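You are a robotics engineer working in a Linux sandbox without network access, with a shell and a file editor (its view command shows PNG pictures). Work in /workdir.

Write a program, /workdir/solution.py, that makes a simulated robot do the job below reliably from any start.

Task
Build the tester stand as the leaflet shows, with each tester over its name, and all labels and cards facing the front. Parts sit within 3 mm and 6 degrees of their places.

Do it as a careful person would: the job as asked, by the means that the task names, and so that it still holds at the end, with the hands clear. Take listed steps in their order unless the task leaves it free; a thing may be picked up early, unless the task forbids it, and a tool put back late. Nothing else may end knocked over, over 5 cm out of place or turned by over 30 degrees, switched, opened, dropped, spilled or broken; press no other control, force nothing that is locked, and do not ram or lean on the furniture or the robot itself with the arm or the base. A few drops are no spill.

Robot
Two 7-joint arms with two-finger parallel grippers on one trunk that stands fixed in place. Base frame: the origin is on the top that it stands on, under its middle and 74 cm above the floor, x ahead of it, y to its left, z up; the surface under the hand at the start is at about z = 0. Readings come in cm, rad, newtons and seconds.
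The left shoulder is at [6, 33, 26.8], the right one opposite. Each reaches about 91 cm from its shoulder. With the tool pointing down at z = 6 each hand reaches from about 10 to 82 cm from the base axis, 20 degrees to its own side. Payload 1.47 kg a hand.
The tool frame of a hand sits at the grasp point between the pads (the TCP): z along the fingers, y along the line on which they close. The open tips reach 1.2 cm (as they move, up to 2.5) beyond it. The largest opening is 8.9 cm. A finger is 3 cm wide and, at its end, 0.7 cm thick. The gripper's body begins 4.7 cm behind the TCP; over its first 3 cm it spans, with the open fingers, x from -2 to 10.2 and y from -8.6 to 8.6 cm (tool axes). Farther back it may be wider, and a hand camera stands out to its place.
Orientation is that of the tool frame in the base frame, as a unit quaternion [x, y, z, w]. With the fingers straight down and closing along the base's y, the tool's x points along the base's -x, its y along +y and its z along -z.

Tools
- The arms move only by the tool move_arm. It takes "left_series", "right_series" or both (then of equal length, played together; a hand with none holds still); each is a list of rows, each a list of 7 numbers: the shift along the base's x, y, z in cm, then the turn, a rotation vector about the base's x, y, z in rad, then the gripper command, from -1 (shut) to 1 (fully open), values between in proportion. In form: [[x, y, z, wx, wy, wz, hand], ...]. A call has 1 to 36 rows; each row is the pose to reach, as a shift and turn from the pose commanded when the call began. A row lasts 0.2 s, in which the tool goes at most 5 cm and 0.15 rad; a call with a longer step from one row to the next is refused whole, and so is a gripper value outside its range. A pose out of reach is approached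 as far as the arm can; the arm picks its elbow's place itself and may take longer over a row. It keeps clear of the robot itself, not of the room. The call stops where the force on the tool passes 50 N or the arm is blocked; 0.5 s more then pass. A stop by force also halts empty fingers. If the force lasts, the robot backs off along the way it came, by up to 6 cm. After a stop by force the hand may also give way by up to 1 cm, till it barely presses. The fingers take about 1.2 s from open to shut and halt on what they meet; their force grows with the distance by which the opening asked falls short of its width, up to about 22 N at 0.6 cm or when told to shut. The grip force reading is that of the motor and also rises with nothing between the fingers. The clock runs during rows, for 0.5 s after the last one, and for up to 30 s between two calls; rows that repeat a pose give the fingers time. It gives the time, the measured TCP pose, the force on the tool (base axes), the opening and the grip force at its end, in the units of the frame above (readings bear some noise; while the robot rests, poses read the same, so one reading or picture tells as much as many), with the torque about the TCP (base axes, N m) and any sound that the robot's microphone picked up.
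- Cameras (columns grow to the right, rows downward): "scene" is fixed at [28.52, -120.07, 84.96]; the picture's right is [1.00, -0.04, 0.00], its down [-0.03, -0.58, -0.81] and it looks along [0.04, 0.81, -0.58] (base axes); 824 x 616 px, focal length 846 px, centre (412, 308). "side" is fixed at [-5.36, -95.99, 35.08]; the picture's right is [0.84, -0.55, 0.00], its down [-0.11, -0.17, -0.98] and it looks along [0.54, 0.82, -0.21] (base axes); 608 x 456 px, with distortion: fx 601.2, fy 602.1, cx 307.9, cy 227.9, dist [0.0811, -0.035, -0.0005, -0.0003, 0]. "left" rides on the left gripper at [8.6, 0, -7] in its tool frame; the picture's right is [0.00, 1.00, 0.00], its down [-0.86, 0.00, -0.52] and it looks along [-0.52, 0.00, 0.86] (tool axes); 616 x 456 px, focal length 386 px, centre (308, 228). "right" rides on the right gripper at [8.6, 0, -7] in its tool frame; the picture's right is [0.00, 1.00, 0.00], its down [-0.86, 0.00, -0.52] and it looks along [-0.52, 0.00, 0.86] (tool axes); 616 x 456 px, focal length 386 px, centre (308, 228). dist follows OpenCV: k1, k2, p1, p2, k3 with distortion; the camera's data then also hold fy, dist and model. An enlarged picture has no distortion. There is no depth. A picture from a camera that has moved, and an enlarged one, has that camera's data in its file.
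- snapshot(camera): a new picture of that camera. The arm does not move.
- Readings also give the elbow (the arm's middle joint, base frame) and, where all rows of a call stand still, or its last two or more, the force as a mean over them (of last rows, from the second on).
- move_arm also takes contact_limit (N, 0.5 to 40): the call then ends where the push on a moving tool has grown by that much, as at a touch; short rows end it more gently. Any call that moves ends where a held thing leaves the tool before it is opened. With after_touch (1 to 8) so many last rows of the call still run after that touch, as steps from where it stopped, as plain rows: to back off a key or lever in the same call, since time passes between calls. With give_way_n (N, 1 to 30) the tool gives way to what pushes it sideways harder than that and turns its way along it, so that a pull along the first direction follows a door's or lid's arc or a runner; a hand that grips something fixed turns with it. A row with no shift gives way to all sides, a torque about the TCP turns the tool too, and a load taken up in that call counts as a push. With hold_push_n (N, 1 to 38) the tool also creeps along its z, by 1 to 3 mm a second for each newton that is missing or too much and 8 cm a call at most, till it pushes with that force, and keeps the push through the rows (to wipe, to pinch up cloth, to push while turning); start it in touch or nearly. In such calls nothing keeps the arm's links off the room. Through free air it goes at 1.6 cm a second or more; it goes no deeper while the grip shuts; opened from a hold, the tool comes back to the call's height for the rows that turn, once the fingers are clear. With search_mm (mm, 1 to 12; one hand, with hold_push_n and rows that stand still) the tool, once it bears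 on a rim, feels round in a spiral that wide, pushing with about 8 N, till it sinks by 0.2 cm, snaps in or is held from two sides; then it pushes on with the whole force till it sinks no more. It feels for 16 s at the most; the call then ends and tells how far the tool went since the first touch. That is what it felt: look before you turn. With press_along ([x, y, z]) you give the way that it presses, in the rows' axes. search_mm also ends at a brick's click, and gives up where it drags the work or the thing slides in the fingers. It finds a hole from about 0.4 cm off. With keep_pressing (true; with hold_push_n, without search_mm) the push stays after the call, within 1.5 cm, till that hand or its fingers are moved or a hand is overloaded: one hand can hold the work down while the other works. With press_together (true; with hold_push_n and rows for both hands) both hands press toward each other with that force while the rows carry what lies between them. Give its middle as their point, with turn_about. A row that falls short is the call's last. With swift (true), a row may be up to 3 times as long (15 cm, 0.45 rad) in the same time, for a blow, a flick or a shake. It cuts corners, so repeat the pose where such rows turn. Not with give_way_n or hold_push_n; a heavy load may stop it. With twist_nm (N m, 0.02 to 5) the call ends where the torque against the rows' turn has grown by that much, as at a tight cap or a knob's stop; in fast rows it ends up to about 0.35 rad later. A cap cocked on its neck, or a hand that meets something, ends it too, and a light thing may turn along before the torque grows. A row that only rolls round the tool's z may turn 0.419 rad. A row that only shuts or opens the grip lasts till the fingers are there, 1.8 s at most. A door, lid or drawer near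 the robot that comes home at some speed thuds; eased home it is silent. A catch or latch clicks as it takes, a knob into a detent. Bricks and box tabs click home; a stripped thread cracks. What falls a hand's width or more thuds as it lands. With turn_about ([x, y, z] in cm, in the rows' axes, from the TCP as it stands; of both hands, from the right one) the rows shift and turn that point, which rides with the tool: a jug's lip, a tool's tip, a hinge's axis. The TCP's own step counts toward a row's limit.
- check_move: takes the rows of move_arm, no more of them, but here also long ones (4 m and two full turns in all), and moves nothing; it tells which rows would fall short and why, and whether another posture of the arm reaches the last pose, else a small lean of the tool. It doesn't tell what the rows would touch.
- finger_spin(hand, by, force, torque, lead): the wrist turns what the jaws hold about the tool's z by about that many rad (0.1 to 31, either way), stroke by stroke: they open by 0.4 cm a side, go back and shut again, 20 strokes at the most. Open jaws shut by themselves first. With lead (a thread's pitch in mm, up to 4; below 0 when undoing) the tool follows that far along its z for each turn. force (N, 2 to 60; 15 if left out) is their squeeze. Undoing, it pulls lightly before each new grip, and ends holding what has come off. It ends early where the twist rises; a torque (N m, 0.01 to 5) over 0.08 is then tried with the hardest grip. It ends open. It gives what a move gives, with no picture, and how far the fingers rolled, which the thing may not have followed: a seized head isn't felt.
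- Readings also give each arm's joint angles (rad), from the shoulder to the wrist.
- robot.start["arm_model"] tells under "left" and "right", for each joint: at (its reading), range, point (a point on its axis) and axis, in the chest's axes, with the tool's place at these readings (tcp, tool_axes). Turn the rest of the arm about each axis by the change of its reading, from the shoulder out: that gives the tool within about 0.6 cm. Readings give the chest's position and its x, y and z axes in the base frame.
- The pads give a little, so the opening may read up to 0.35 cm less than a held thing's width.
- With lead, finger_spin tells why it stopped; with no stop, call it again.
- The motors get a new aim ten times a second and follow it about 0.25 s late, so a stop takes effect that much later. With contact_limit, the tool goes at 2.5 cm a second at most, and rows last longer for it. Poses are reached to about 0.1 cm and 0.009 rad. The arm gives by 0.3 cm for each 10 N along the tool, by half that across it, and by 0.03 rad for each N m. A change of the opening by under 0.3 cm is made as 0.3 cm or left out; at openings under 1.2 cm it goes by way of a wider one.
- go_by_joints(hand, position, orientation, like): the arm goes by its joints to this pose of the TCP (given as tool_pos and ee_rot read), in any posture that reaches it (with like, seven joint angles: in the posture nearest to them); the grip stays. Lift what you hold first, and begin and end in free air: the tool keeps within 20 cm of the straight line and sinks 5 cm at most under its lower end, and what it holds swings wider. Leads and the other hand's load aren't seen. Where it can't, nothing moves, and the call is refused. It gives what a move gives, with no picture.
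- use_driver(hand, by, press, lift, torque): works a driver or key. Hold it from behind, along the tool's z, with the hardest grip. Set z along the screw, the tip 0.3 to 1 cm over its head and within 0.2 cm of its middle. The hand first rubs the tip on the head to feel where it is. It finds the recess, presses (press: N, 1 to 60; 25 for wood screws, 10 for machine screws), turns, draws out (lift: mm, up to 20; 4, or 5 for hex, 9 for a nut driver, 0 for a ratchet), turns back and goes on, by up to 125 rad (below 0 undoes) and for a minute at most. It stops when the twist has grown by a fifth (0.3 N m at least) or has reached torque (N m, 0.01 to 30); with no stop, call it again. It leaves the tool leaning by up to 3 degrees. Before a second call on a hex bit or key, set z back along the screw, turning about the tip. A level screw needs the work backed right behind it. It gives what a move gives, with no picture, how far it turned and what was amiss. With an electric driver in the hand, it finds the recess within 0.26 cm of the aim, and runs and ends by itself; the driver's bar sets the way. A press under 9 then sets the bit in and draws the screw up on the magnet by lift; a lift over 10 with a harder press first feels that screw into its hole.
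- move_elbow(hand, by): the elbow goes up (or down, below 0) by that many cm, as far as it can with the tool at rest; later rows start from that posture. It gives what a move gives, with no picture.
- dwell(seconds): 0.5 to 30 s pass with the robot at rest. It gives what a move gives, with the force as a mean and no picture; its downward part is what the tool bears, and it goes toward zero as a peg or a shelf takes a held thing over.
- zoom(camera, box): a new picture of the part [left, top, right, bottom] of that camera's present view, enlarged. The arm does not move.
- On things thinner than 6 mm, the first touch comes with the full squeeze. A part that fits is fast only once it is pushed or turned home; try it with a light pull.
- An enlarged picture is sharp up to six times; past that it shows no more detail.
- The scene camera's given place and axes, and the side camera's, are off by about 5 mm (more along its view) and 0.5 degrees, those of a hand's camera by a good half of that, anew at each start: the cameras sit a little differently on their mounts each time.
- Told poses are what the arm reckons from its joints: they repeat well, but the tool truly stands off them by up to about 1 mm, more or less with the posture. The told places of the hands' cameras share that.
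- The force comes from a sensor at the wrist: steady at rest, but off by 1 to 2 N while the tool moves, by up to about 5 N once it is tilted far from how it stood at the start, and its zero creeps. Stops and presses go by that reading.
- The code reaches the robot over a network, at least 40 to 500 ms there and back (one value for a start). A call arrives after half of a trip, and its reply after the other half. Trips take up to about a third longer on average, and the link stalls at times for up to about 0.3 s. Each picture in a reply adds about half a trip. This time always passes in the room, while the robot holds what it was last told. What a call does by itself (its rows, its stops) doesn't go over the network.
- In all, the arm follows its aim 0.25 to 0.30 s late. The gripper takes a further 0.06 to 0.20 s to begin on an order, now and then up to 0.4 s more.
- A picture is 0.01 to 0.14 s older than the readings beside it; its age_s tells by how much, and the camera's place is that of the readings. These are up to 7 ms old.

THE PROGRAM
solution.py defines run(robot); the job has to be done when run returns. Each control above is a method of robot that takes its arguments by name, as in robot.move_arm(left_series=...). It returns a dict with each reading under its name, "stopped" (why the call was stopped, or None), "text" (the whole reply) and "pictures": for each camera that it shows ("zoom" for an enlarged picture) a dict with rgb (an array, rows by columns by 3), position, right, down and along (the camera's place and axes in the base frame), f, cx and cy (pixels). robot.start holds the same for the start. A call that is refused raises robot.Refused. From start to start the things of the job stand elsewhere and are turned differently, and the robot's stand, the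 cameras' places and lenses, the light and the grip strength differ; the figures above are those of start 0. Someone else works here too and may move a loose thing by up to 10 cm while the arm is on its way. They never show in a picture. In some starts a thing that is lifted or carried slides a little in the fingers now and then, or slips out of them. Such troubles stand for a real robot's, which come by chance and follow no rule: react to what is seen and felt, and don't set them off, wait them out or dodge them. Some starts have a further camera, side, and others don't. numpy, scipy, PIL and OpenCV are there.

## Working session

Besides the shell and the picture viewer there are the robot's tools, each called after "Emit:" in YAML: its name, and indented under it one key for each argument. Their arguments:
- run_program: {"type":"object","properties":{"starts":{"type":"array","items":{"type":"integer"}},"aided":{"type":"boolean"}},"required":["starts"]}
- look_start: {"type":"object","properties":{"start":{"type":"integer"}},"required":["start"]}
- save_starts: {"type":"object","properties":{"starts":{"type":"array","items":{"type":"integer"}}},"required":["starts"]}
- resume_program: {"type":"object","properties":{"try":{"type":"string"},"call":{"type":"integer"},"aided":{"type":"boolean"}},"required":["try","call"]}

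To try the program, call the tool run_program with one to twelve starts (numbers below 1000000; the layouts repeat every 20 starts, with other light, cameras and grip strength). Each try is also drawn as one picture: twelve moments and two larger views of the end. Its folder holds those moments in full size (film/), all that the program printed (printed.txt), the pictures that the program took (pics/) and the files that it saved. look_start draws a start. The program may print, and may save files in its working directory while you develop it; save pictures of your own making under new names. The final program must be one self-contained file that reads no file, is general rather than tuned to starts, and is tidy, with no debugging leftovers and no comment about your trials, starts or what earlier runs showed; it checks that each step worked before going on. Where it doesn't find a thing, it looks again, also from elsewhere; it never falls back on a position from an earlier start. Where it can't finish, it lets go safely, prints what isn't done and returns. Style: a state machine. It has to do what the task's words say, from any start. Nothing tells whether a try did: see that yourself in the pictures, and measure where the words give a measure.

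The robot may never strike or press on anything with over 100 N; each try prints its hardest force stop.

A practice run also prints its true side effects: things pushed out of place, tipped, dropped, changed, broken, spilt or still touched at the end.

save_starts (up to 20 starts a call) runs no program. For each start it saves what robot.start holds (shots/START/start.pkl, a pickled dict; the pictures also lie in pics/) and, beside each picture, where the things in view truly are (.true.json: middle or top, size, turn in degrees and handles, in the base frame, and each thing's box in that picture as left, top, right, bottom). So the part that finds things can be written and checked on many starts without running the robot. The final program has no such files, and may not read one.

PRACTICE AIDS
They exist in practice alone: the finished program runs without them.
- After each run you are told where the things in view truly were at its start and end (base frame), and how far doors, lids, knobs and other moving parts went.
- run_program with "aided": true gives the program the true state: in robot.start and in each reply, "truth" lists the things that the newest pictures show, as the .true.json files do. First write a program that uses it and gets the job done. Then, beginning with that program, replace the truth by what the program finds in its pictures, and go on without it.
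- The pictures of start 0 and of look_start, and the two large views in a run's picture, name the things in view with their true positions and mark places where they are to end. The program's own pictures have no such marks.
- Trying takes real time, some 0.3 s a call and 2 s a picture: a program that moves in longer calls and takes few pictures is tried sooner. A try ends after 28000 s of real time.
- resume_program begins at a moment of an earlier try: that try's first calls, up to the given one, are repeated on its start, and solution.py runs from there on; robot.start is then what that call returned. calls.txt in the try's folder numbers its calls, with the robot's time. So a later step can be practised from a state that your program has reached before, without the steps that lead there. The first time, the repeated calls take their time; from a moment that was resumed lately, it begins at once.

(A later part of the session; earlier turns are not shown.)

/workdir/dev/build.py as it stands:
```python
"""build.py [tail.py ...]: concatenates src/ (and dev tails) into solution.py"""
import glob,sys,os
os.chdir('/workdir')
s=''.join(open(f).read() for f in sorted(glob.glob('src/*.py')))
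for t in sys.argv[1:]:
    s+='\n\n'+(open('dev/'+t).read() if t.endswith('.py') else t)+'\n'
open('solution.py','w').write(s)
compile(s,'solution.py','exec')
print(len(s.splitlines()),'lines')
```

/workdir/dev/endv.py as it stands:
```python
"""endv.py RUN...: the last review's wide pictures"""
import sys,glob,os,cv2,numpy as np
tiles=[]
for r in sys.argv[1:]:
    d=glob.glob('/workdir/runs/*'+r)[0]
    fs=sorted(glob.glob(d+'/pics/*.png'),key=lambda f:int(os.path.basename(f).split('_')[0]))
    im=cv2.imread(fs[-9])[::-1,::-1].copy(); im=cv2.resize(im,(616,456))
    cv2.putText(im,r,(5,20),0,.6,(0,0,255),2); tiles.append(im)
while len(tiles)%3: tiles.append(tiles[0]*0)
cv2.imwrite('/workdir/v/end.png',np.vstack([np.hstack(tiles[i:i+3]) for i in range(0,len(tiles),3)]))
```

View /workdir/v/a.png

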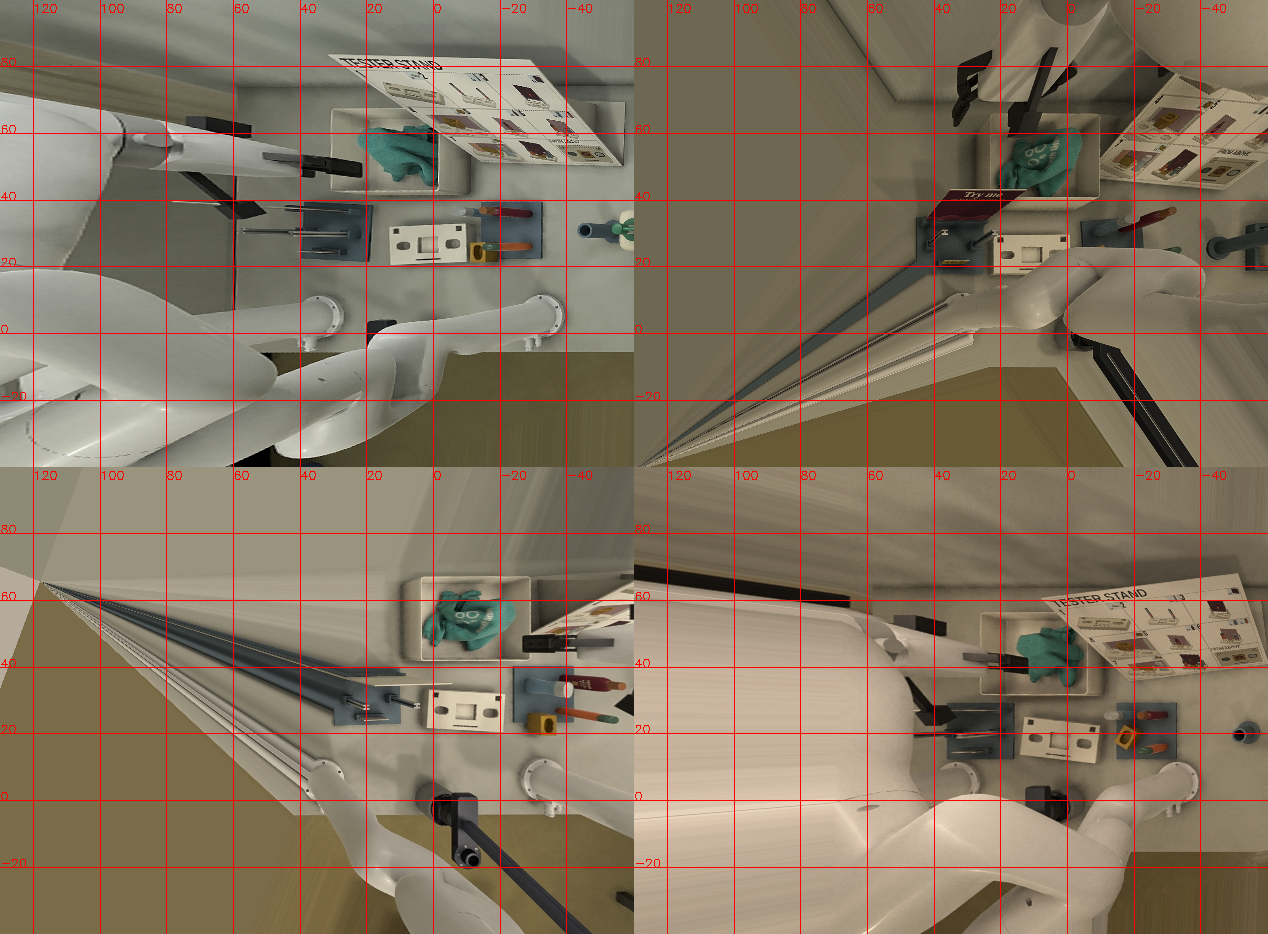

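```bash
cd /workdir; python3 dev/build.py; awk 'length>120' solution.py; python3 dev/build.py dbg.py
```

```text
2616 lines
2724 lines
```

Emit:
run_program:
  starts: [177,180,182,183,184,187,188,189,191,192,193,194]
  aided: false

```text
start 177: the program ran to its end; ended at 1500 s after 1088 calls; force stops 0; side effects: none; picture: runs/053_start177/film.png
truly, at the start (base frame, cm): tester stand middle [22.6, 1.6, 1.2], turned -84.0 degrees; plinth middle [20.6, -16.3, 2.2], turned -116.0 degrees; night lotion tester middle [28.0, -29.2, 5.9], turned -121.0 degrees; hand lotion tester middle [19.9, -28.2, 5.4], turned -89.0 degrees; foot talc tester middle [27.9, -17.6, 4.8], turned 77.0 degrees; grooved post middle [26.2, 32.4, 5.8], turned -91.0 degrees; grooved post middle [26.0, 19.4, 5.8], turned -91.0 degrees; header card middle [32.8, 25.8, 9.3], turned -91.0 degrees; price ticket middle [20.8, 26.0, 2.7], turned -91.0 degrees; baby t-shirt middle [49.1, 3.0, 3.8], its own corners (two of the hem, then the upper outer ends) [[44.3, -0.6, 0.6], [47.6, 0.8, 0.6], [57.3, -2.1, 1.1], [45.5, 12.2, 0.5]], the middle of its top edge [57.2, 7.5, 1.1], 24% lying open; linen basket middle [48.5, 4.0, 3.5], turned -90.0 degrees; card board middle [26.6, 25.9, 1.9], turned -91.0 degrees; tester stand leaflet middle [53.6, -36.8, 13.3], turned -78.0 degrees; tester board middle [24.6, -23.4, 0.3], turned -89.0 degrees
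truly, at the end (base frame, cm): tester stand middle [22.6, 1.6, 1.2], turned -84.0 degrees; plinth middle [22.4, 1.6, 3.2], turned 96.0 degrees; night lotion tester middle [22.4, 1.6, 8.6], turned -88.0 degrees; hand lotion tester middle [21.6, 8.8, 5.7], turned -85.0 degrees; foot talc tester middle [23.2, -5.5, 5.1], turned -85.0 degrees; grooved post middle [25.8, 11.2, 5.4], turned -84.0 degrees; grooved post middle [27.8, -7.0, 5.4], turned -84.0 degrees; header card middle [26.8, 2.0, 10.9], turned -84.0 degrees; price ticket middle [18.2, 1.1, 3.1], turned -84.0 degrees; pump head middle [26.0, -72.0, 18.9], turned -90.0 degrees; screw collar middle [26.0, -70.0, 13.5], turned -90.0 degrees; lotion pump middle [26.0, -70.0, 12.0], turned -90.0 degrees; tester stand leaflet middle [53.6, -36.8, 13.3], turned -78.0 degrees; bulk lotion bottle middle [26.0, -70.0, 6.9], turned -90.0 degrees
Trouble: the left hand was stopped on its way: stopped in row 5 (left hand): the held thing left the tool; the commanded pose is now the measured one.
The tester stand is built.

start 180: the program ran to its end; ended at 1246 s after 841 calls; force stops 0; side effects: none; picture: runs/053_start180/film.png
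truly, at the start (base frame, cm): tester stand middle [27.4, -1.3, 1.2], turned -88.0 degrees; plinth middle [25.0, -17.7, 2.2], turned -179.0 degrees; night lotion tester middle [36.3, -28.3, 5.9], turned -90.0 degrees; hand lotion tester middle [26.7, -28.3, 5.4], turned -90.0 degrees; foot talc tester middle [36.3, -19.0, 4.8], turned -90.0 degrees; grooved post middle [31.0, 35.4, 5.8], turned -93.0 degrees; grooved post middle [30.3, 22.4, 5.8], turned -93.0 degrees; header card middle [37.3, 28.5, 9.3], turned -93.0 degrees; price ticket middle [25.4, 29.2, 2.7], turned -93.0 degrees; tester board middle [31.5, -23.5, 0.3], turned -90.0 degrees; baby t-shirt middle [54.1, 3.0, 3.8], its own corners (two of the hem, then the upper outer ends) [[49.3, -0.6, 0.6], [52.6, 0.8, 0.6], [62.3, -2.1, 1.1], [50.5, 12.2, 0.5]], the middle of its top edge [62.2, 7.5, 1.1], 24% lying open; linen basket middle [53.5, 4.0, 3.5], turned -90.0 degrees; tester stand leaflet middle [60.8, -35.9, 13.3], turned -92.0 degrees; card board middle [31.2, 28.9, 1.9], turned -93.0 degrees
truly, at the end (base frame, cm): tester stand middle [27.4, -1.3, 1.2], turned -88.0 degrees; plinth middle [27.2, -1.3, 3.2], turned -88.0 degrees; night lotion tester middle [27.3, -1.3, 8.6], turned -86.0 degrees; hand lotion tester middle [26.9, 5.7, 5.7], turned -88.0 degrees; foot talc tester middle [27.5, -8.6, 5.1], turned -88.0 degrees; grooved post middle [31.2, 8.0, 5.4], turned -87.0 degrees; grooved post middle [32.0, -10.3, 5.4], turned -89.0 degrees; header card middle [31.7, -1.2, 10.9], turned -88.0 degrees; price ticket middle [23.0, -1.5, 3.1], turned -88.0 degrees; pump head middle [31.0, -72.0, 18.9], turned -90.0 degrees; screw collar middle [31.0, -70.0, 13.5], turned -90.0 degrees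; lotion pump middle [31.0, -70.0, 12.0], turned -90.0 degrees; bulk lotion bottle middle [31.0, -70.0, 6.9], turned -90.0 degrees; tester stand leaflet middle [60.8, -35.9, 13.3], turned -92.0 degrees; card board middle [31.2, 28.9, 1.9], turned -93.0 degrees
Trouble: the left hand was stopped on its way: stopped in row 13 (left hand): the held thing left the tool; the commanded pose is now the measured one.
The tester stand is built.

start 182: the program ran to its end; ended at 1135 s after 757 calls; force stops 0; side effects: none; picture: runs/053_start182/film.png
truly, at the start (base frame, cm): tester stand middle [33.0, 6.6, 1.2], turned -95.0 degrees; plinth middle [23.9, -11.8, 2.2], turned -4.0 degrees; night lotion tester middle [34.5, -22.8, 5.9], turned -79.0 degrees; hand lotion tester middle [25.1, -24.5, 5.4], turned -79.0 degrees; foot talc tester middle [32.8, -13.6, 4.8], turned -79.0 degrees; grooved post middle [29.9, 39.2, 5.8], turned -87.0 degrees; grooved post middle [30.6, 26.2, 5.8], turned -87.0 degrees; header card middle [36.9, 33.0, 9.3], turned -87.0 degrees; price ticket middle [25.0, 32.4, 2.7], turned -87.0 degrees; tester stand leaflet middle [51.6, -33.2, 13.3], turned -92.0 degrees; card board middle [30.8, 32.7, 1.9], turned -87.0 degrees; tester board middle [28.9, -18.9, 0.3], turned -79.0 degrees; baby t-shirt middle [54.1, 8.0, 3.8], its own corners (two of the hem, then the upper outer ends) [[49.3, 4.4, 0.6], [52.6, 5.8, 0.6], [62.3, 2.9, 1.1], [50.5, 17.2, 0.5]], the middle of its top edge [62.2, 12.5, 1.1], 24% lying open; linen basket middle [53.5, 9.0, 3.5], turned -90.0 degrees
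truly, at the end (base frame, cm): tester stand middle [33.0, 6.6, 1.2], turned -95.0 degrees; plinth middle [32.8, 6.7, 3.2], turned 85.0 degrees; night lotion tester middle [32.9, 6.6, 8.6], turned -96.0 degrees; hand lotion tester middle [33.5, 13.9, 5.7], turned -95.0 degrees; foot talc tester middle [32.2, -0.5, 5.1], turned -96.0 degrees; grooved post middle [38.0, 15.4, 5.4], turned -94.0 degrees; grooved post middle [36.3, -2.9, 5.4], turned -96.0 degrees; header card middle [37.2, 6.2, 10.9], turned -95.0 degrees; price ticket middle [28.6, 7.0, 3.1], turned -95.0 degrees; pump head middle [31.0, -67.0, 18.9], turned -90.0 degrees; screw collar middle [31.0, -65.0, 13.5], turned -90.0 degrees; lotion pump middle [31.0, -65.0, 12.0], turned -90.0 degrees; bulk lotion bottle middle [31.0, -65.0, 6.9], turned -90.0 degrees; tester stand leaflet middle [51.6, -33.2, 13.3], turned -92.0 degrees; card board middle [30.8, 32.7, 1.9], turned -87.0 degrees
The tester stand is built.

start 183: the program ran to its end; ended at 1448 s after 840 calls; force stops 0; side effects: none; picture: runs/053_start183/film.png
truly, at the start (base frame, cm): tester stand middle [25.7, 0.7, 1.2], turned -93.0 degrees; plinth middle [22.9, -18.3, 2.2], turned -95.0 degrees; night lotion tester middle [31.7, -26.7, 5.9], turned -90.0 degrees; hand lotion tester middle [22.1, -26.8, 5.4], turned -90.0 degrees; foot talc tester middle [33.7, -15.7, 4.8], turned 146.0 degrees; grooved post middle [26.1, 35.0, 5.8], turned -96.0 degrees; grooved post middle [24.6, 22.1, 5.8], turned -96.0 degrees; header card middle [32.0, 27.8, 9.3], turned -96.0 degrees; price ticket middle [20.1, 29.1, 2.7], turned -96.0 degrees; baby t-shirt middle [49.1, 3.0, 3.8], its own corners (two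 of the hem, then the upper outer ends) [[44.3, -0.6, 0.6], [47.6, 0.8, 0.6], [57.3, -2.1, 1.1], [45.5, 12.2, 0.5]], the middle of its top edge [57.2, 7.5, 1.1], 24% lying open; tester board middle [26.9, -21.9, 0.3], turned -90.0 degrees; linen basket middle [48.5, 4.0, 3.5], turned -90.0 degrees; card board middle [25.8, 28.5, 1.9], turned -96.0 degrees; tester stand leaflet middle [53.0, -38.6, 13.3], turned -99.0 degrees
truly, at the end (base frame, cm): tester stand middle [25.7, 0.7, 1.2], turned -93.0 degrees; plinth middle [25.5, 0.7, 3.2], turned 87.0 degrees; night lotion tester middle [25.6, 0.7, 8.6], turned -95.0 degrees; hand lotion tester middle [26.0, 7.9, 5.7], turned -93.0 degrees; foot talc tester middle [25.1, -6.5, 5.1], turned -94.0 degrees; grooved post middle [30.5, 9.5, 5.4], turned -93.0 degrees; grooved post middle [29.4, -8.7, 5.4], turned -96.0 degrees; header card middle [30.0, 0.4, 10.9], turned -94.0 degrees; price ticket middle [21.3, 0.9, 3.1], turned -93.0 degrees; pump head middle [26.0, -72.0, 18.9], turned -90.0 degrees; screw collar middle [26.0, -70.0, 13.5], turned -90.0 degrees; lotion pump middle [26.0, -70.0, 12.0], turned -90.0 degrees; tester stand leaflet middle [53.0, -38.6, 13.3], turned -99.0 degrees; bulk lotion bottle middle [26.0, -70.0, 6.9], turned -90.0 degrees; card board middle [25.8, 28.5, 1.9], turned -96.0 degrees
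The tester stand is built.

start 184: the program ran to its end; ended at 1513 s after 986 calls; force stops 0; side effects: none; picture: runs/053_start184/film.png
truly, at the start (base frame, cm): tester stand middle [22.6, -2.9, 1.2], turned -78.0 degrees; plinth middle [17.1, -22.3, 2.2], turned 140.0 degrees; night lotion tester middle [29.4, -31.7, 5.9], turned -94.0 degrees; hand lotion tester middle [19.8, -31.1, 5.4], turned -94.0 degrees; foot talc tester middle [30.0, -22.4, 4.8], turned -94.0 degrees; grooved post middle [26.2, 29.5, 5.8], turned -90.0 degrees; grooved post middle [26.2, 16.5, 5.8], turned -90.0 degrees; header card middle [32.9, 23.0, 9.3], turned -90.0 degrees; price ticket middle [20.9, 23.0, 2.7], turned -90.0 degrees; tester stand leaflet middle [47.9, -39.7, 13.3], turned -97.0 degrees; baby t-shirt middle [49.1, -2.0, 3.8], its own corners (two of the hem, then the upper outer ends) [[44.3, -5.6, 0.6], [47.6, -4.2, 0.6], [57.3, -7.1, 1.1], [45.5, 7.2, 0.5]], the middle of its top edge [57.2, 2.5, 1.1], 24% lying open; tester board middle [24.9, -26.6, 0.3], turned -94.0 degrees; card board middle [26.7, 23.0, 1.9], turned -90.0 degrees; linen basket middle [48.5, -1.0, 3.5], turned -90.0 degrees
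truly, at the end (base frame, cm): tester stand middle [22.6, -2.9, 1.2], turned -78.0 degrees; plinth middle [22.5, -2.9, 3.2], turned -78.0 degrees; night lotion tester middle [22.5, -2.8, 8.6], turned -80.0 degrees; hand lotion tester middle [21.0, 4.1, 5.7], turned -78.0 degrees; foot talc tester middle [23.9, -9.9, 5.1], turned -78.0 degrees; grooved post middle [24.8, 7.0, 5.4], turned -78.0 degrees; grooved post middle [28.6, -11.0, 5.4], turned -78.0 degrees; header card middle [26.7, -2.0, 10.9], turned -78.0 degrees; price ticket middle [18.4, -3.8, 3.1], turned -78.0 degrees; tester stand leaflet middle [47.9, -39.7, 13.3], turned -97.0 degrees; pump head middle [26.0, -77.0, 18.9], turned -90.0 degrees; screw collar middle [26.0, -75.0, 13.5], turned -90.0 degrees; lotion pump middle [26.0, -75.0, 12.0], turned -90.0 degrees; bulk lotion bottle middle [26.0, -75.0, 6.9], turned -90.0 degrees
Trouble: the left hand was stopped on its way: stopped in row 16 (left hand): the held thing left the tool; the commanded pose is now the measured one.
The tester stand is built.

start 187: the program ran to its end; ended at 1117 s after 807 calls; force stops 0; side effects: none; picture: runs/053_start187/film.png
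truly, at the start (base frame, cm): tester stand middle [26.1, 2.7, 1.2], turned -79.0 degrees; plinth middle [17.6, -17.7, 2.2], turned -178.0 degrees; night lotion tester middle [27.8, -29.3, 5.9], turned -2.0 degrees; hand lotion tester middle [19.4, -26.6, 5.4], turned -98.0 degrees; foot talc tester middle [30.3, -18.7, 4.8], turned -98.0 degrees; grooved post middle [26.0, 33.0, 5.8], turned -90.0 degrees; grooved post middle [26.0, 20.0, 5.8], turned -90.0 degrees; header card middle [32.7, 26.5, 9.3], turned -90.0 degrees; price ticket middle [20.7, 26.5, 2.7], turned -90.0 degrees; baby t-shirt middle [49.1, 3.0, 3.8], its own corners (two of the hem, then the upper outer ends) [[44.3, -0.6, 0.6], [47.6, 0.8, 0.6], [57.3, -2.1, 1.1], [45.5, 12.2, 0.5]], the middle of its top edge [57.2, 7.5, 1.1], 24% lying open; tester stand leaflet middle [54.2, -37.7, 13.3], turned -79.0 degrees; linen basket middle [48.5, 4.0, 3.5], turned -90.0 degrees; card board middle [26.5, 26.5, 1.9], turned -90.0 degrees; tester board middle [24.9, -22.5, 0.3], turned -98.0 degrees
truly, at the end (base frame, cm): tester stand middle [26.1, 2.7, 1.2], turned -79.0 degrees; plinth middle [25.9, 2.6, 3.2], turned -80.0 degrees; night lotion tester middle [25.9, 2.6, 8.6], turned -79.0 degrees; hand lotion tester middle [24.6, 9.8, 5.7], turned -78.0 degrees; foot talc tester middle [27.3, -4.5, 5.1], turned -81.0 degrees; grooved post middle [28.6, 12.4, 5.4], turned -80.0 degrees; grooved post middle [31.9, -5.6, 5.4], turned -80.0 degrees; header card middle [30.3, 3.4, 10.9], turned -80.0 degrees; price ticket middle [21.8, 1.9, 3.1], turned -79.0 degrees; pump head middle [26.0, -72.0, 18.9], turned -90.0 degrees; screw collar middle [26.0, -70.0, 13.5], turned -90.0 degrees; lotion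 pump middle [26.0, -70.0, 12.0], turned -90.0 degrees; tester stand leaflet middle [54.2, -37.7, 13.3], turned -79.0 degrees; bulk lotion bottle middle [26.0, -70.0, 6.9], turned -90.0 degrees; card board middle [26.5, 26.5, 1.9], turned -90.0 degrees
The tester stand is built.

start 188: the program ran to its end; ended at 1403 s after 933 calls; force stops 0; side effects: none; picture: runs/053_start188/film.png
truly, at the start (base frame, cm): tester stand middle [33.4, 8.2, 1.2], turned -88.0 degrees; plinth middle [26.6, -14.3, 2.2], turned -113.0 degrees; night lotion tester middle [32.4, -26.4, 5.9], turned -43.0 degrees; hand lotion tester middle [26.2, -24.8, 5.4], turned 78.0 degrees; foot talc tester middle [32.4, -14.8, 4.8], turned -91.0 degrees; grooved post middle [30.1, 37.7, 5.8], turned -88.0 degrees; grooved post middle [30.4, 24.8, 5.8], turned -88.0 degrees; header card middle [37.0, 31.4, 9.3], turned -88.0 degrees; price ticket middle [25.0, 31.1, 2.7], turned -88.0 degrees; tester stand leaflet middle [56.8, -33.2, 13.3], turned -84.0 degrees; tester board middle [27.6, -19.2, 0.3], turned -91.0 degrees; baby t-shirt middle [54.1, 7.9, 3.8], its own corners (two of the hem, then the upper outer ends) [[49.3, 4.4, 0.6], [52.6, 5.8, 0.6], [62.3, 2.9, 1.1], [50.5, 17.2, 0.5]], the middle of its top edge [62.2, 12.4, 1.1], 24% lying open; card board middle [30.8, 31.3, 1.9], turned -88.0 degrees; linen basket middle [53.5, 9.0, 3.5], turned -90.0 degrees
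truly, at the end (base frame, cm): tester stand middle [33.4, 8.2, 1.2], turned -88.0 degrees; plinth middle [33.2, 8.1, 3.2], turned -89.0 degrees; night lotion tester middle [33.3, 8.2, 8.6], turned -89.0 degrees; hand lotion tester middle [33.0, 15.4, 5.7], turned -89.0 degrees; foot talc tester middle [33.3, 1.0, 5.1], turned -89.0 degrees; grooved post middle [37.3, 17.4, 5.4], turned 92.0 degrees; grooved post middle [37.8, -0.9, 5.4], turned -89.0 degrees; header card middle [37.6, 8.2, 10.9], turned -89.0 degrees; price ticket middle [29.0, 8.0, 3.1], turned -88.0 degrees; pump head middle [31.0, -67.0, 18.9], turned -90.0 degrees; screw collar middle [31.0, -65.0, 13.5], turned -90.0 degrees; lotion pump middle [31.0, -65.0, 12.0], turned -90.0 degrees; bulk lotion bottle middle [31.0, -65.0, 6.9], turned -90.0 degrees; tester stand leaflet middle [56.8, -33.2, 13.3], turned -84.0 degrees; card board middle [30.8, 31.3, 1.9], turned -88.0 degrees
Trouble: the right hand was stopped on its way: stopped in row 7 (right hand): the held thing left the tool; the commanded pose is now the measured one.
The tester stand is built.

start 189: the program ran to its end; ended at 1343 s after 778 calls; force stops 0; side effects: none; picture: runs/053_start189/film.png
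truly, at the start (base frame, cm): tester stand middle [25.0, 0.3, 1.2], turned -97.0 degrees; plinth middle [22.7, -17.6, 2.2], turned -49.0 degrees; night lotion tester middle [28.6, -28.8, 5.9], turned -91.0 degrees; hand lotion tester middle [19.0, -28.6, 5.4], turned -91.0 degrees; foot talc tester middle [28.8, -19.5, 4.8], turned -91.0 degrees; grooved post middle [26.2, 31.7, 5.8], turned -92.0 degrees; grooved post middle [25.7, 18.7, 5.8], turned -92.0 degrees; header card middle [32.6, 24.9, 9.3], turned -92.0 degrees; price ticket middle [20.7, 25.4, 2.7], turned -92.0 degrees; baby t-shirt middle [49.1, 3.0, 3.8], its own corners (two of the hem, then the upper outer ends) [[44.3, -0.6, 0.6], [47.6, 0.8, 0.6], [57.3, -2.1, 1.1], [45.5, 12.2, 0.5]], the middle of its top edge [57.2, 7.5, 1.1], 24% lying open; linen basket middle [48.5, 4.0, 3.5], turned -90.0 degrees; card board middle [26.5, 25.1, 1.9], turned -92.0 degrees; tester board middle [23.9, -23.9, 0.3], turned -91.0 degrees; tester stand leaflet middle [52.3, -37.2, 13.3], turned -77.0 degrees
truly, at the end (base frame, cm): tester stand middle [25.0, 0.3, 1.2], turned -97.0 degrees; plinth middle [24.9, 0.2, 3.2], turned -96.0 degrees; night lotion tester middle [24.9, 0.2, 8.6], turned -98.0 degrees; hand lotion tester middle [25.7, 7.5, 5.7], turned -96.0 degrees; foot talc tester middle [24.0, -6.9, 5.1], turned -96.0 degrees; grooved post middle [30.3, 8.9, 5.4], turned -97.0 degrees; grooved post middle [28.2, -9.3, 5.4], turned -97.0 degrees; header card middle [29.2, -0.3, 10.9], turned -96.0 degrees; price ticket middle [20.7, 0.8, 3.1], turned -96.0 degrees; pump head middle [26.0, -72.0, 18.9], turned -90.0 degrees; screw collar middle [26.0, -70.0, 13.5], turned -90.0 degrees; lotion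 pump middle [26.0, -70.0, 12.0], turned -90.0 degrees; tester stand leaflet middle [52.3, -37.2, 13.3], turned -77.0 degrees; bulk lotion bottle middle [26.0, -70.0, 6.9], turned -90.0 degrees
The tester stand is built.

start 191: the program ran to its end; ended at 1230 s after 748 calls; force stops 0; side effects: none; picture: runs/053_start191/film.png
truly, at the start (base frame, cm): tester stand middle [23.4, -3.6, 1.2], turned -76.0 degrees; plinth middle [23.8, -23.0, 2.2], turned -56.0 degrees; night lotion tester middle [31.0, -31.6, 5.9], turned 45.0 degrees; hand lotion tester middle [23.1, -35.2, 5.4], turned -75.0 degrees; foot talc tester middle [30.0, -23.7, 4.8], turned -75.0 degrees; grooved post middle [26.0, 28.0, 5.8], turned -90.0 degrees; grooved post middle [26.0, 15.0, 5.8], turned -90.0 degrees; header card middle [32.7, 21.5, 9.3], turned -90.0 degrees; price ticket middle [20.7, 21.5, 2.7], turned -90.0 degrees; tester stand leaflet middle [52.5, -40.5, 13.3], turned -86.0 degrees; tester board middle [26.5, -29.3, 0.3], turned -75.0 degrees; baby t-shirt middle [49.1, -2.0, 3.8], its own corners (two of the hem, then the upper outer ends) [[44.3, -5.6, 0.6], [47.6, -4.2, 0.6], [57.3, -7.1, 1.1], [45.5, 7.2, 0.5]], the middle of its top edge [57.2, 2.5, 1.1], 24% lying open; linen basket middle [48.5, -1.0, 3.5], turned -90.0 degrees; card board middle [26.5, 21.5, 1.9], turned -90.0 degrees
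truly, at the end (base frame, cm): tester stand middle [23.4, -3.6, 1.2], turned -76.0 degrees; plinth middle [23.2, -3.7, 3.2], turned -76.0 degrees; night lotion tester middle [23.2, -3.7, 8.6], turned -75.0 degrees; hand lotion tester middle [21.5, 3.3, 5.7], turned -75.0 degrees; foot talc tester middle [24.8, -10.7, 5.1], turned -77.0 degrees; grooved post middle [25.3, 6.2, 5.4], turned -77.0 degrees; grooved post middle [29.6, -11.6, 5.4], turned -78.0 degrees; header card middle [27.5, -2.7, 10.9], turned -76.0 degrees; price ticket middle [19.0, -4.7, 3.1], turned -76.0 degrees; pump head middle [26.0, -77.0, 18.9], turned -90.0 degrees; tester stand leaflet middle [52.5, -40.5, 13.3], turned -86.0 degrees; screw collar middle [26.0, -75.0, 13.5], turned -90.0 degrees; lotion pump middle [26.0, -75.0, 12.0], turned -90.0 degrees; bulk lotion bottle middle [26.0, -75.0, 6.9], turned -90.0 degrees; tester board middle [26.5, -29.3, 0.3], turned -75.0 degrees
The tester stand is built.

start 192: the program ran to its end; ended at 1213 s after 877 calls; force stops 0; side effects: none; picture: runs/053_start192/film.png
truly, at the start (base frame, cm): tester stand middle [31.7, -2.9, 1.2], turned -89.0 degrees; plinth middle [29.1, -22.8, 2.2], turned 5.0 degrees; night lotion tester middle [33.9, -30.0, 5.9], turned -22.0 degrees; hand lotion tester middle [25.6, -31.0, 5.4], turned -97.0 degrees; foot talc tester middle [36.2, -22.9, 4.8], turned -97.0 degrees; grooved post middle [31.0, 28.0, 5.8], turned -90.0 degrees; grooved post middle [31.0, 15.0, 5.8], turned -90.0 degrees; header card middle [37.7, 21.5, 9.3], turned -90.0 degrees; price ticket middle [25.7, 21.5, 2.7], turned -90.0 degrees; tester board middle [30.9, -26.8, 0.3], turned -97.0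 degrees; baby t-shirt middle [54.1, -2.0, 3.8], its own corners (two of the hem, then the upper outer ends) [[49.3, -5.6, 0.6], [52.6, -4.2, 0.6], [62.3, -7.1, 1.1], [50.5, 7.2, 0.5]], the middle of its top edge [62.2, 2.5, 1.1], 24% lying open; tester stand leaflet middle [56.0, -41.1, 13.3], turned -80.0 degrees; card board middle [31.5, 21.5, 1.9], turned -90.0 degrees; linen basket middle [53.5, -1.0, 3.5], turned -90.0 degrees
truly, at the end (base frame, cm): tester stand middle [31.7, -2.9, 1.2], turned -89.0 degrees; plinth middle [31.5, -2.9, 3.2], turned 92.0 degrees; night lotion tester middle [31.6, -2.8, 8.6], turned -87.0 degrees; hand lotion tester middle [31.3, 4.3, 5.7], turned -89.0 degrees; foot talc tester middle [31.6, -10.1, 5.1], turned -90.0 degrees; grooved post middle [35.7, 6.4, 5.4], turned -88.0 degrees; grooved post middle [36.1, -11.9, 5.4], turned -88.0 degrees; header card middle [35.9, -2.8, 10.9], turned -89.0 degrees; price ticket middle [27.3, -3.0, 3.1], turned -88.0 degrees; pump head middle [31.0, -77.0, 18.9], turned -90.0 degrees; screw collar middle [31.0, -75.0, 13.5], turned -90.0 degrees; lotion pump middle [31.0, -75.0, 12.0], turned -90.0 degrees; tester stand leaflet middle [56.0, -41.1, 13.3], turned -80.0 degrees; bulk lotion bottle middle [31.0, -75.0, 6.9], turned -90.0 degrees
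Trouble: lifting the plinth ended early: stopped in row 7 (left hand): the held thing left the tool; the commanded pose is now the measured one.
The tester stand is built.

start 193: the program ran to its end; ended at 1174 s after 793 calls; force stops 0; side effects: none; picture: runs/053_start193/film.png
truly, at the start (base frame, cm): tester stand middle [26.5, 2.4, 1.2], turned -92.0 degrees; plinth middle [17.4, -15.1, 2.1], turned 154.0 degrees; night lotion tester middle [30.2, -28.2, 5.9], turned -96.0 degrees; hand lotion tester middle [23.6, -29.0, 5.4], turned -101.0 degrees; foot talc tester middle [32.1, -20.1, 4.8], turned -142.0 degrees; grooved post middle [26.1, 33.3, 5.8], turned -91.0 degrees; grooved post middle [25.8, 20.3, 5.8], turned -91.0 degrees; header card middle [32.6, 26.7, 9.3], turned -91.0 degrees; price ticket middle [20.6, 27.0, 2.7], turned -91.0 degrees; baby t-shirt middle [49.1, 2.9, 3.8], its own corners (two of the hem, then the upper outer ends) [[44.3, -0.6, 0.6], [47.6, 0.8, 0.6], [57.3, -2.1, 1.1], [45.5, 12.2, 0.5]], the middle of its top edge [57.2, 7.4, 1.1], 24% lying open; linen basket middle [48.5, 4.0, 3.5], turned -90.0 degrees; card board middle [26.4, 26.8, 1.9], turned -91.0 degrees; tester board middle [25.9, -22.9, 0.3], turned -96.0 degrees; tester stand leaflet middle [49.7, -39.9, 13.3], turned -91.0 degrees
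truly, at the end (base frame, cm): tester stand middle [26.5, 2.4, 1.2], turned -92.0 degrees; plinth middle [26.3, 2.5, 3.2], turned -92.0 degrees; night lotion tester middle [26.3, 2.5, 8.6], turned -93.0 degrees; hand lotion tester middle [26.6, 9.6, 5.7], turned -92.0 degrees; foot talc tester middle [26.0, -4.8, 5.1], turned -93.0 degrees; grooved post middle [31.0, 11.5, 5.4], turned -91.0 degrees; grooved post middle [30.4, -6.9, 5.4], turned -92.0 degrees; header card middle [30.7, 2.2, 10.9], turned -92.0 degrees; price ticket middle [22.1, 2.6, 3.1], turned -92.0 degrees; pump head middle [26.0, -72.0, 18.9], turned -90.0 degrees; screw collar middle [26.0, -70.0, 13.5], turned -90.0 degrees; lotion pump middle [26.0, -70.0, 12.0], turned -90.0 degrees; tester stand leaflet middle [49.7, -39.9, 13.3], turned -91.0 degrees; bulk lotion bottle middle [26.0, -70.0, 6.9], turned -90.0 degrees; card board middle [26.5, 26.8, 1.9], turned -91.0 degrees
The tester stand is built.

start 194: the program ran to its end; ended at 998 s after 689 calls; force stops 0; side effects: none; picture: runs/053_start194/film.png
truly, at the start (base frame, cm): tester stand middle [24.0, 0.1, 1.2], turned -100.0 degrees; plinth middle [18.6, -18.5, 2.2], turned -124.0 degrees; night lotion tester middle [31.5, -28.2, 5.9], turned -79.0 degrees; hand lotion tester middle [25.6, -31.2, 5.4], turned -136.0 degrees; foot talc tester middle [29.8, -19.1, 4.8], turned -79.0 degrees; grooved post middle [26.1, 32.7, 5.8], turned -96.0 degrees; grooved post middle [24.9, 19.7, 5.8], turned -96.0 degrees; header card middle [32.1, 25.5, 9.3], turned -96.0 degrees; price ticket middle [20.2, 26.7, 2.7], turned -96.0 degrees; tester stand leaflet middle [51.7, -35.8, 13.3], turned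 -80.0 degrees; baby t-shirt middle [49.1, 3.0, 3.8], its own corners (two of the hem, then the upper outer ends) [[44.3, -0.6, 0.6], [47.6, 0.8, 0.6], [57.3, -2.1, 1.1], [45.5, 12.2, 0.5]], the middle of its top edge [57.2, 7.5, 1.1], 24% lying open; card board middle [26.0, 26.1, 1.9], turned -96.0 degrees; linen basket middle [48.5, 4.0, 3.5], turned -90.0 degrees; tester board middle [25.9, -24.4, 0.3], turned -79.0 degrees
truly, at the end (base frame, cm): tester stand middle [24.0, 0.1, 1.2], turned -100.0 degrees; plinth middle [23.8, 0.2, 3.2], turned 80.0 degrees; night lotion tester middle [23.9, 0.2, 8.6], turned -101.0 degrees; hand lotion tester middle [25.1, 7.2, 5.7], turned -100.0 degrees; foot talc tester middle [22.6, -6.9, 5.1], turned -100.0 degrees; grooved post middle [29.7, 8.4, 5.4], turned -101.0 degrees; grooved post middle [26.6, -9.6, 5.4], turned -99.0 degrees; header card middle [28.1, -0.6, 10.9], turned -100.0 degrees; price ticket middle [19.6, 0.9, 3.1], turned -100.0 degrees; pump head middle [26.0, -72.0, 18.9], turned -90.0 degrees; screw collar middle [26.0, -70.0, 13.5], turned -90.0 degrees; lotion pump middle [26.0, -70.0, 12.0], turned -90.0 degrees; tester stand leaflet middle [51.7, -35.8, 13.3], turned -80.0 degrees; bulk lotion bottle middle [26.0, -70.0, 6.9], turned -90.0 degrees
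The tester stand is built.
```

```bash
cd /workdir; awk '/LOCATE night/{f=1} /LOCATE foot/{f=0} f' runs/053_start177/log.txt | grep -v "short\|stand " | cut -c1-180; for s in 177 180 184 188 192; do grep -A0 "RECOVER" runs/053_start$s/log.txt; grep -A12 ASSESS runs/053_start$s/log.txt | grep "search" | cut -c1-140; done; python3 dev/endv.py 053_start177 053_start180 053_start184 053_start188 053_start192 053_start183
```

```text
#406 t=546 rt=604 LOCATE night lotion
    #409 track night lotion right -> True [ 27.97 -29.25   0.61] y59.3 t0.2  sup [0.95]
    #413 track night lotion right -> True [ 27.99 -29.2    0.61] y59.2 t0.1  sup [0.96]
    #413 ink night lotion 0.271
#413 t=556 rt=610 MAKE_PLAN night lotion
  plan left cost 0.5 w 4.0 yaw -31>6 lean 15 final
#424 t=568 rt=618 APPROACH night lotion
    #428 track night lotion left -> True [ 27.94 -29.26   0.66] y-120.8 t0.1  sup [0.99]
#429 t=577 rt=622 TAKE night lotion
      #431 move_arm left [27.83, -29.13, 7.55] F [-0.2, -0.1, -0.3] w 5.8  
    #432 track night lotion left -> True [ 27.93 -29.27   0.69] y-120.6 t0.1  sup [0.99]
  width 4.05 held-nominal [-0.06 -0.01  0.03  0.02 -0.09 -0.01]
#435 t=587 rt=626 LIFT night lotion
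      #436 move_arm left [27.78, -29.15, 10.87] F [-0.5, 0.3, -1.3] w 4.05  
    #438 check_load night lotion left -> True [ 27.99 -29.27   3.9 ] y-121.4 t0.6  sup [1.0]
#438 t=590 rt=628 CARRY night lotion
#441 t=604 rt=636 ALIGN night lotion
    #453 measure_load night lotion left -> True [22.25  1.49  8.08] y-83.6 t0.4  sup [0.73, 1.0, 0.68, 0.96, 0.96, 1.0]
    #453 measure_load plinth left -> True [22.36  1.52  1.62] y-84.0 t0.4  sup [0.96, 0.97, 0.82, 0.94, 0.99, 0.97]
    #469 measure_load night lotion left -> True [22.3   1.51  5.34] y-84.2 t0.6  sup [0.73, 1.0, 0.82, 1.0, 0.94, 1.0]
    #469 measure_load plinth left -> True [22.35  1.52  1.63] y-83.8 t0.2  sup [0.77, 0.92, 0.84, 0.94, 0.93, 0.98]
  miss 0.034 held-nominal [ 0.02 -0.08  0.01  0.26  0.16  0.81]
#471 t=649 rt=686 INSERT night lotion
      #472 move_arm left [22.27, 1.57, 10.36] F [-0.4, -0.4, -0.1] w 4.0 stopped in row 20 (left hand): the force on the tool changed by as much as  
  left 0.07
#472 t=656 rt=689 RELEASE night lotion
      #474 move_arm left [22.14, 1.61, 18.91] F [-0.1, 0.0, -0.5] w 5.05  
#474 t=662 rt=691 VERIFY night lotion
    #481 measure_seated night lotion  -> True [22.39  1.54  3.37] y-83.9 t0.3  sup [0.97, 1.0, 0.86, 1.0]
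#481 t=664 rt=696 CHOOSE night lotion
#541 t=719 rt=766 RECOVER foot talc
    #552 search basket -> True [37.19  3.84  0.03] y-90.0 t0.7  sup 0.95 cpu 2
    #566 search leaflet -> True [ 44.13 -38.9    0.13] y-78.3 t0.5  sup 0.99 cpu 2
    #579 search foot talc -> True [ 29.21 -14.58   3.01] y24.4 t95.5  sup 0.84 cpu 43
#613 t=891 rt=807 RECOVER hand lotion
    #628 search basket -> True [42.15  4.04  0.01] y-89.9 t0.9  sup 0.93 cpu 2
    #640 search leaflet -> True [ 51.17 -35.7    0.02] y-92.2 t0.5  sup 0.94 cpu 2
    #651 search hand lotion -> True [ 32.52 -20.57   0.62] y65.1 t0.2  sup 0.98 cpu 2
#406 t=625 rt=588 RECOVER night lotion
    #421 search basket -> True [37.11 -0.81 -0.03] y-90.1 t0.6  sup 0.95 cpu 2
    #432 search leaflet -> True [ 38.4  -38.22  -0.13] y-97.0 t0.6  sup 0.98 cpu 2
    #443 search night lotion -> True [ 26.94 -29.6    1.74] y-49.0 t89.5  sup 0.96 cpu 28
#609 t=913 rt=810 RECOVER hand lotion
    #624 search basket -> True [42.07  9.12 -0.02] y-89.7 t0.4  sup 0.93 cpu 1
    #635 search leaflet -> True [ 47.2  -34.88  -0.11] y-84.4 t0.8  sup 0.97 cpu 2
    #644 search hand lotion -> True [25.43  1.69  1.15] y-17.0 t91.1  sup 0.96 cpu 26
#388 t=544 rt=574 RECOVER plinth
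    #403 search basket -> True [42.21 -1.12  0.02] y-90.0 t0.8  sup 0.95 cpu 2
    #414 search leaflet -> True [ 46.43 -42.71   0.12] y-80.5 t0.5  sup 0.99 cpu 2
    #423 search plinth -> True [ 17.67 -15.37  -0.01] y126.5 t0.1  sup 0.97 cpu 1
```

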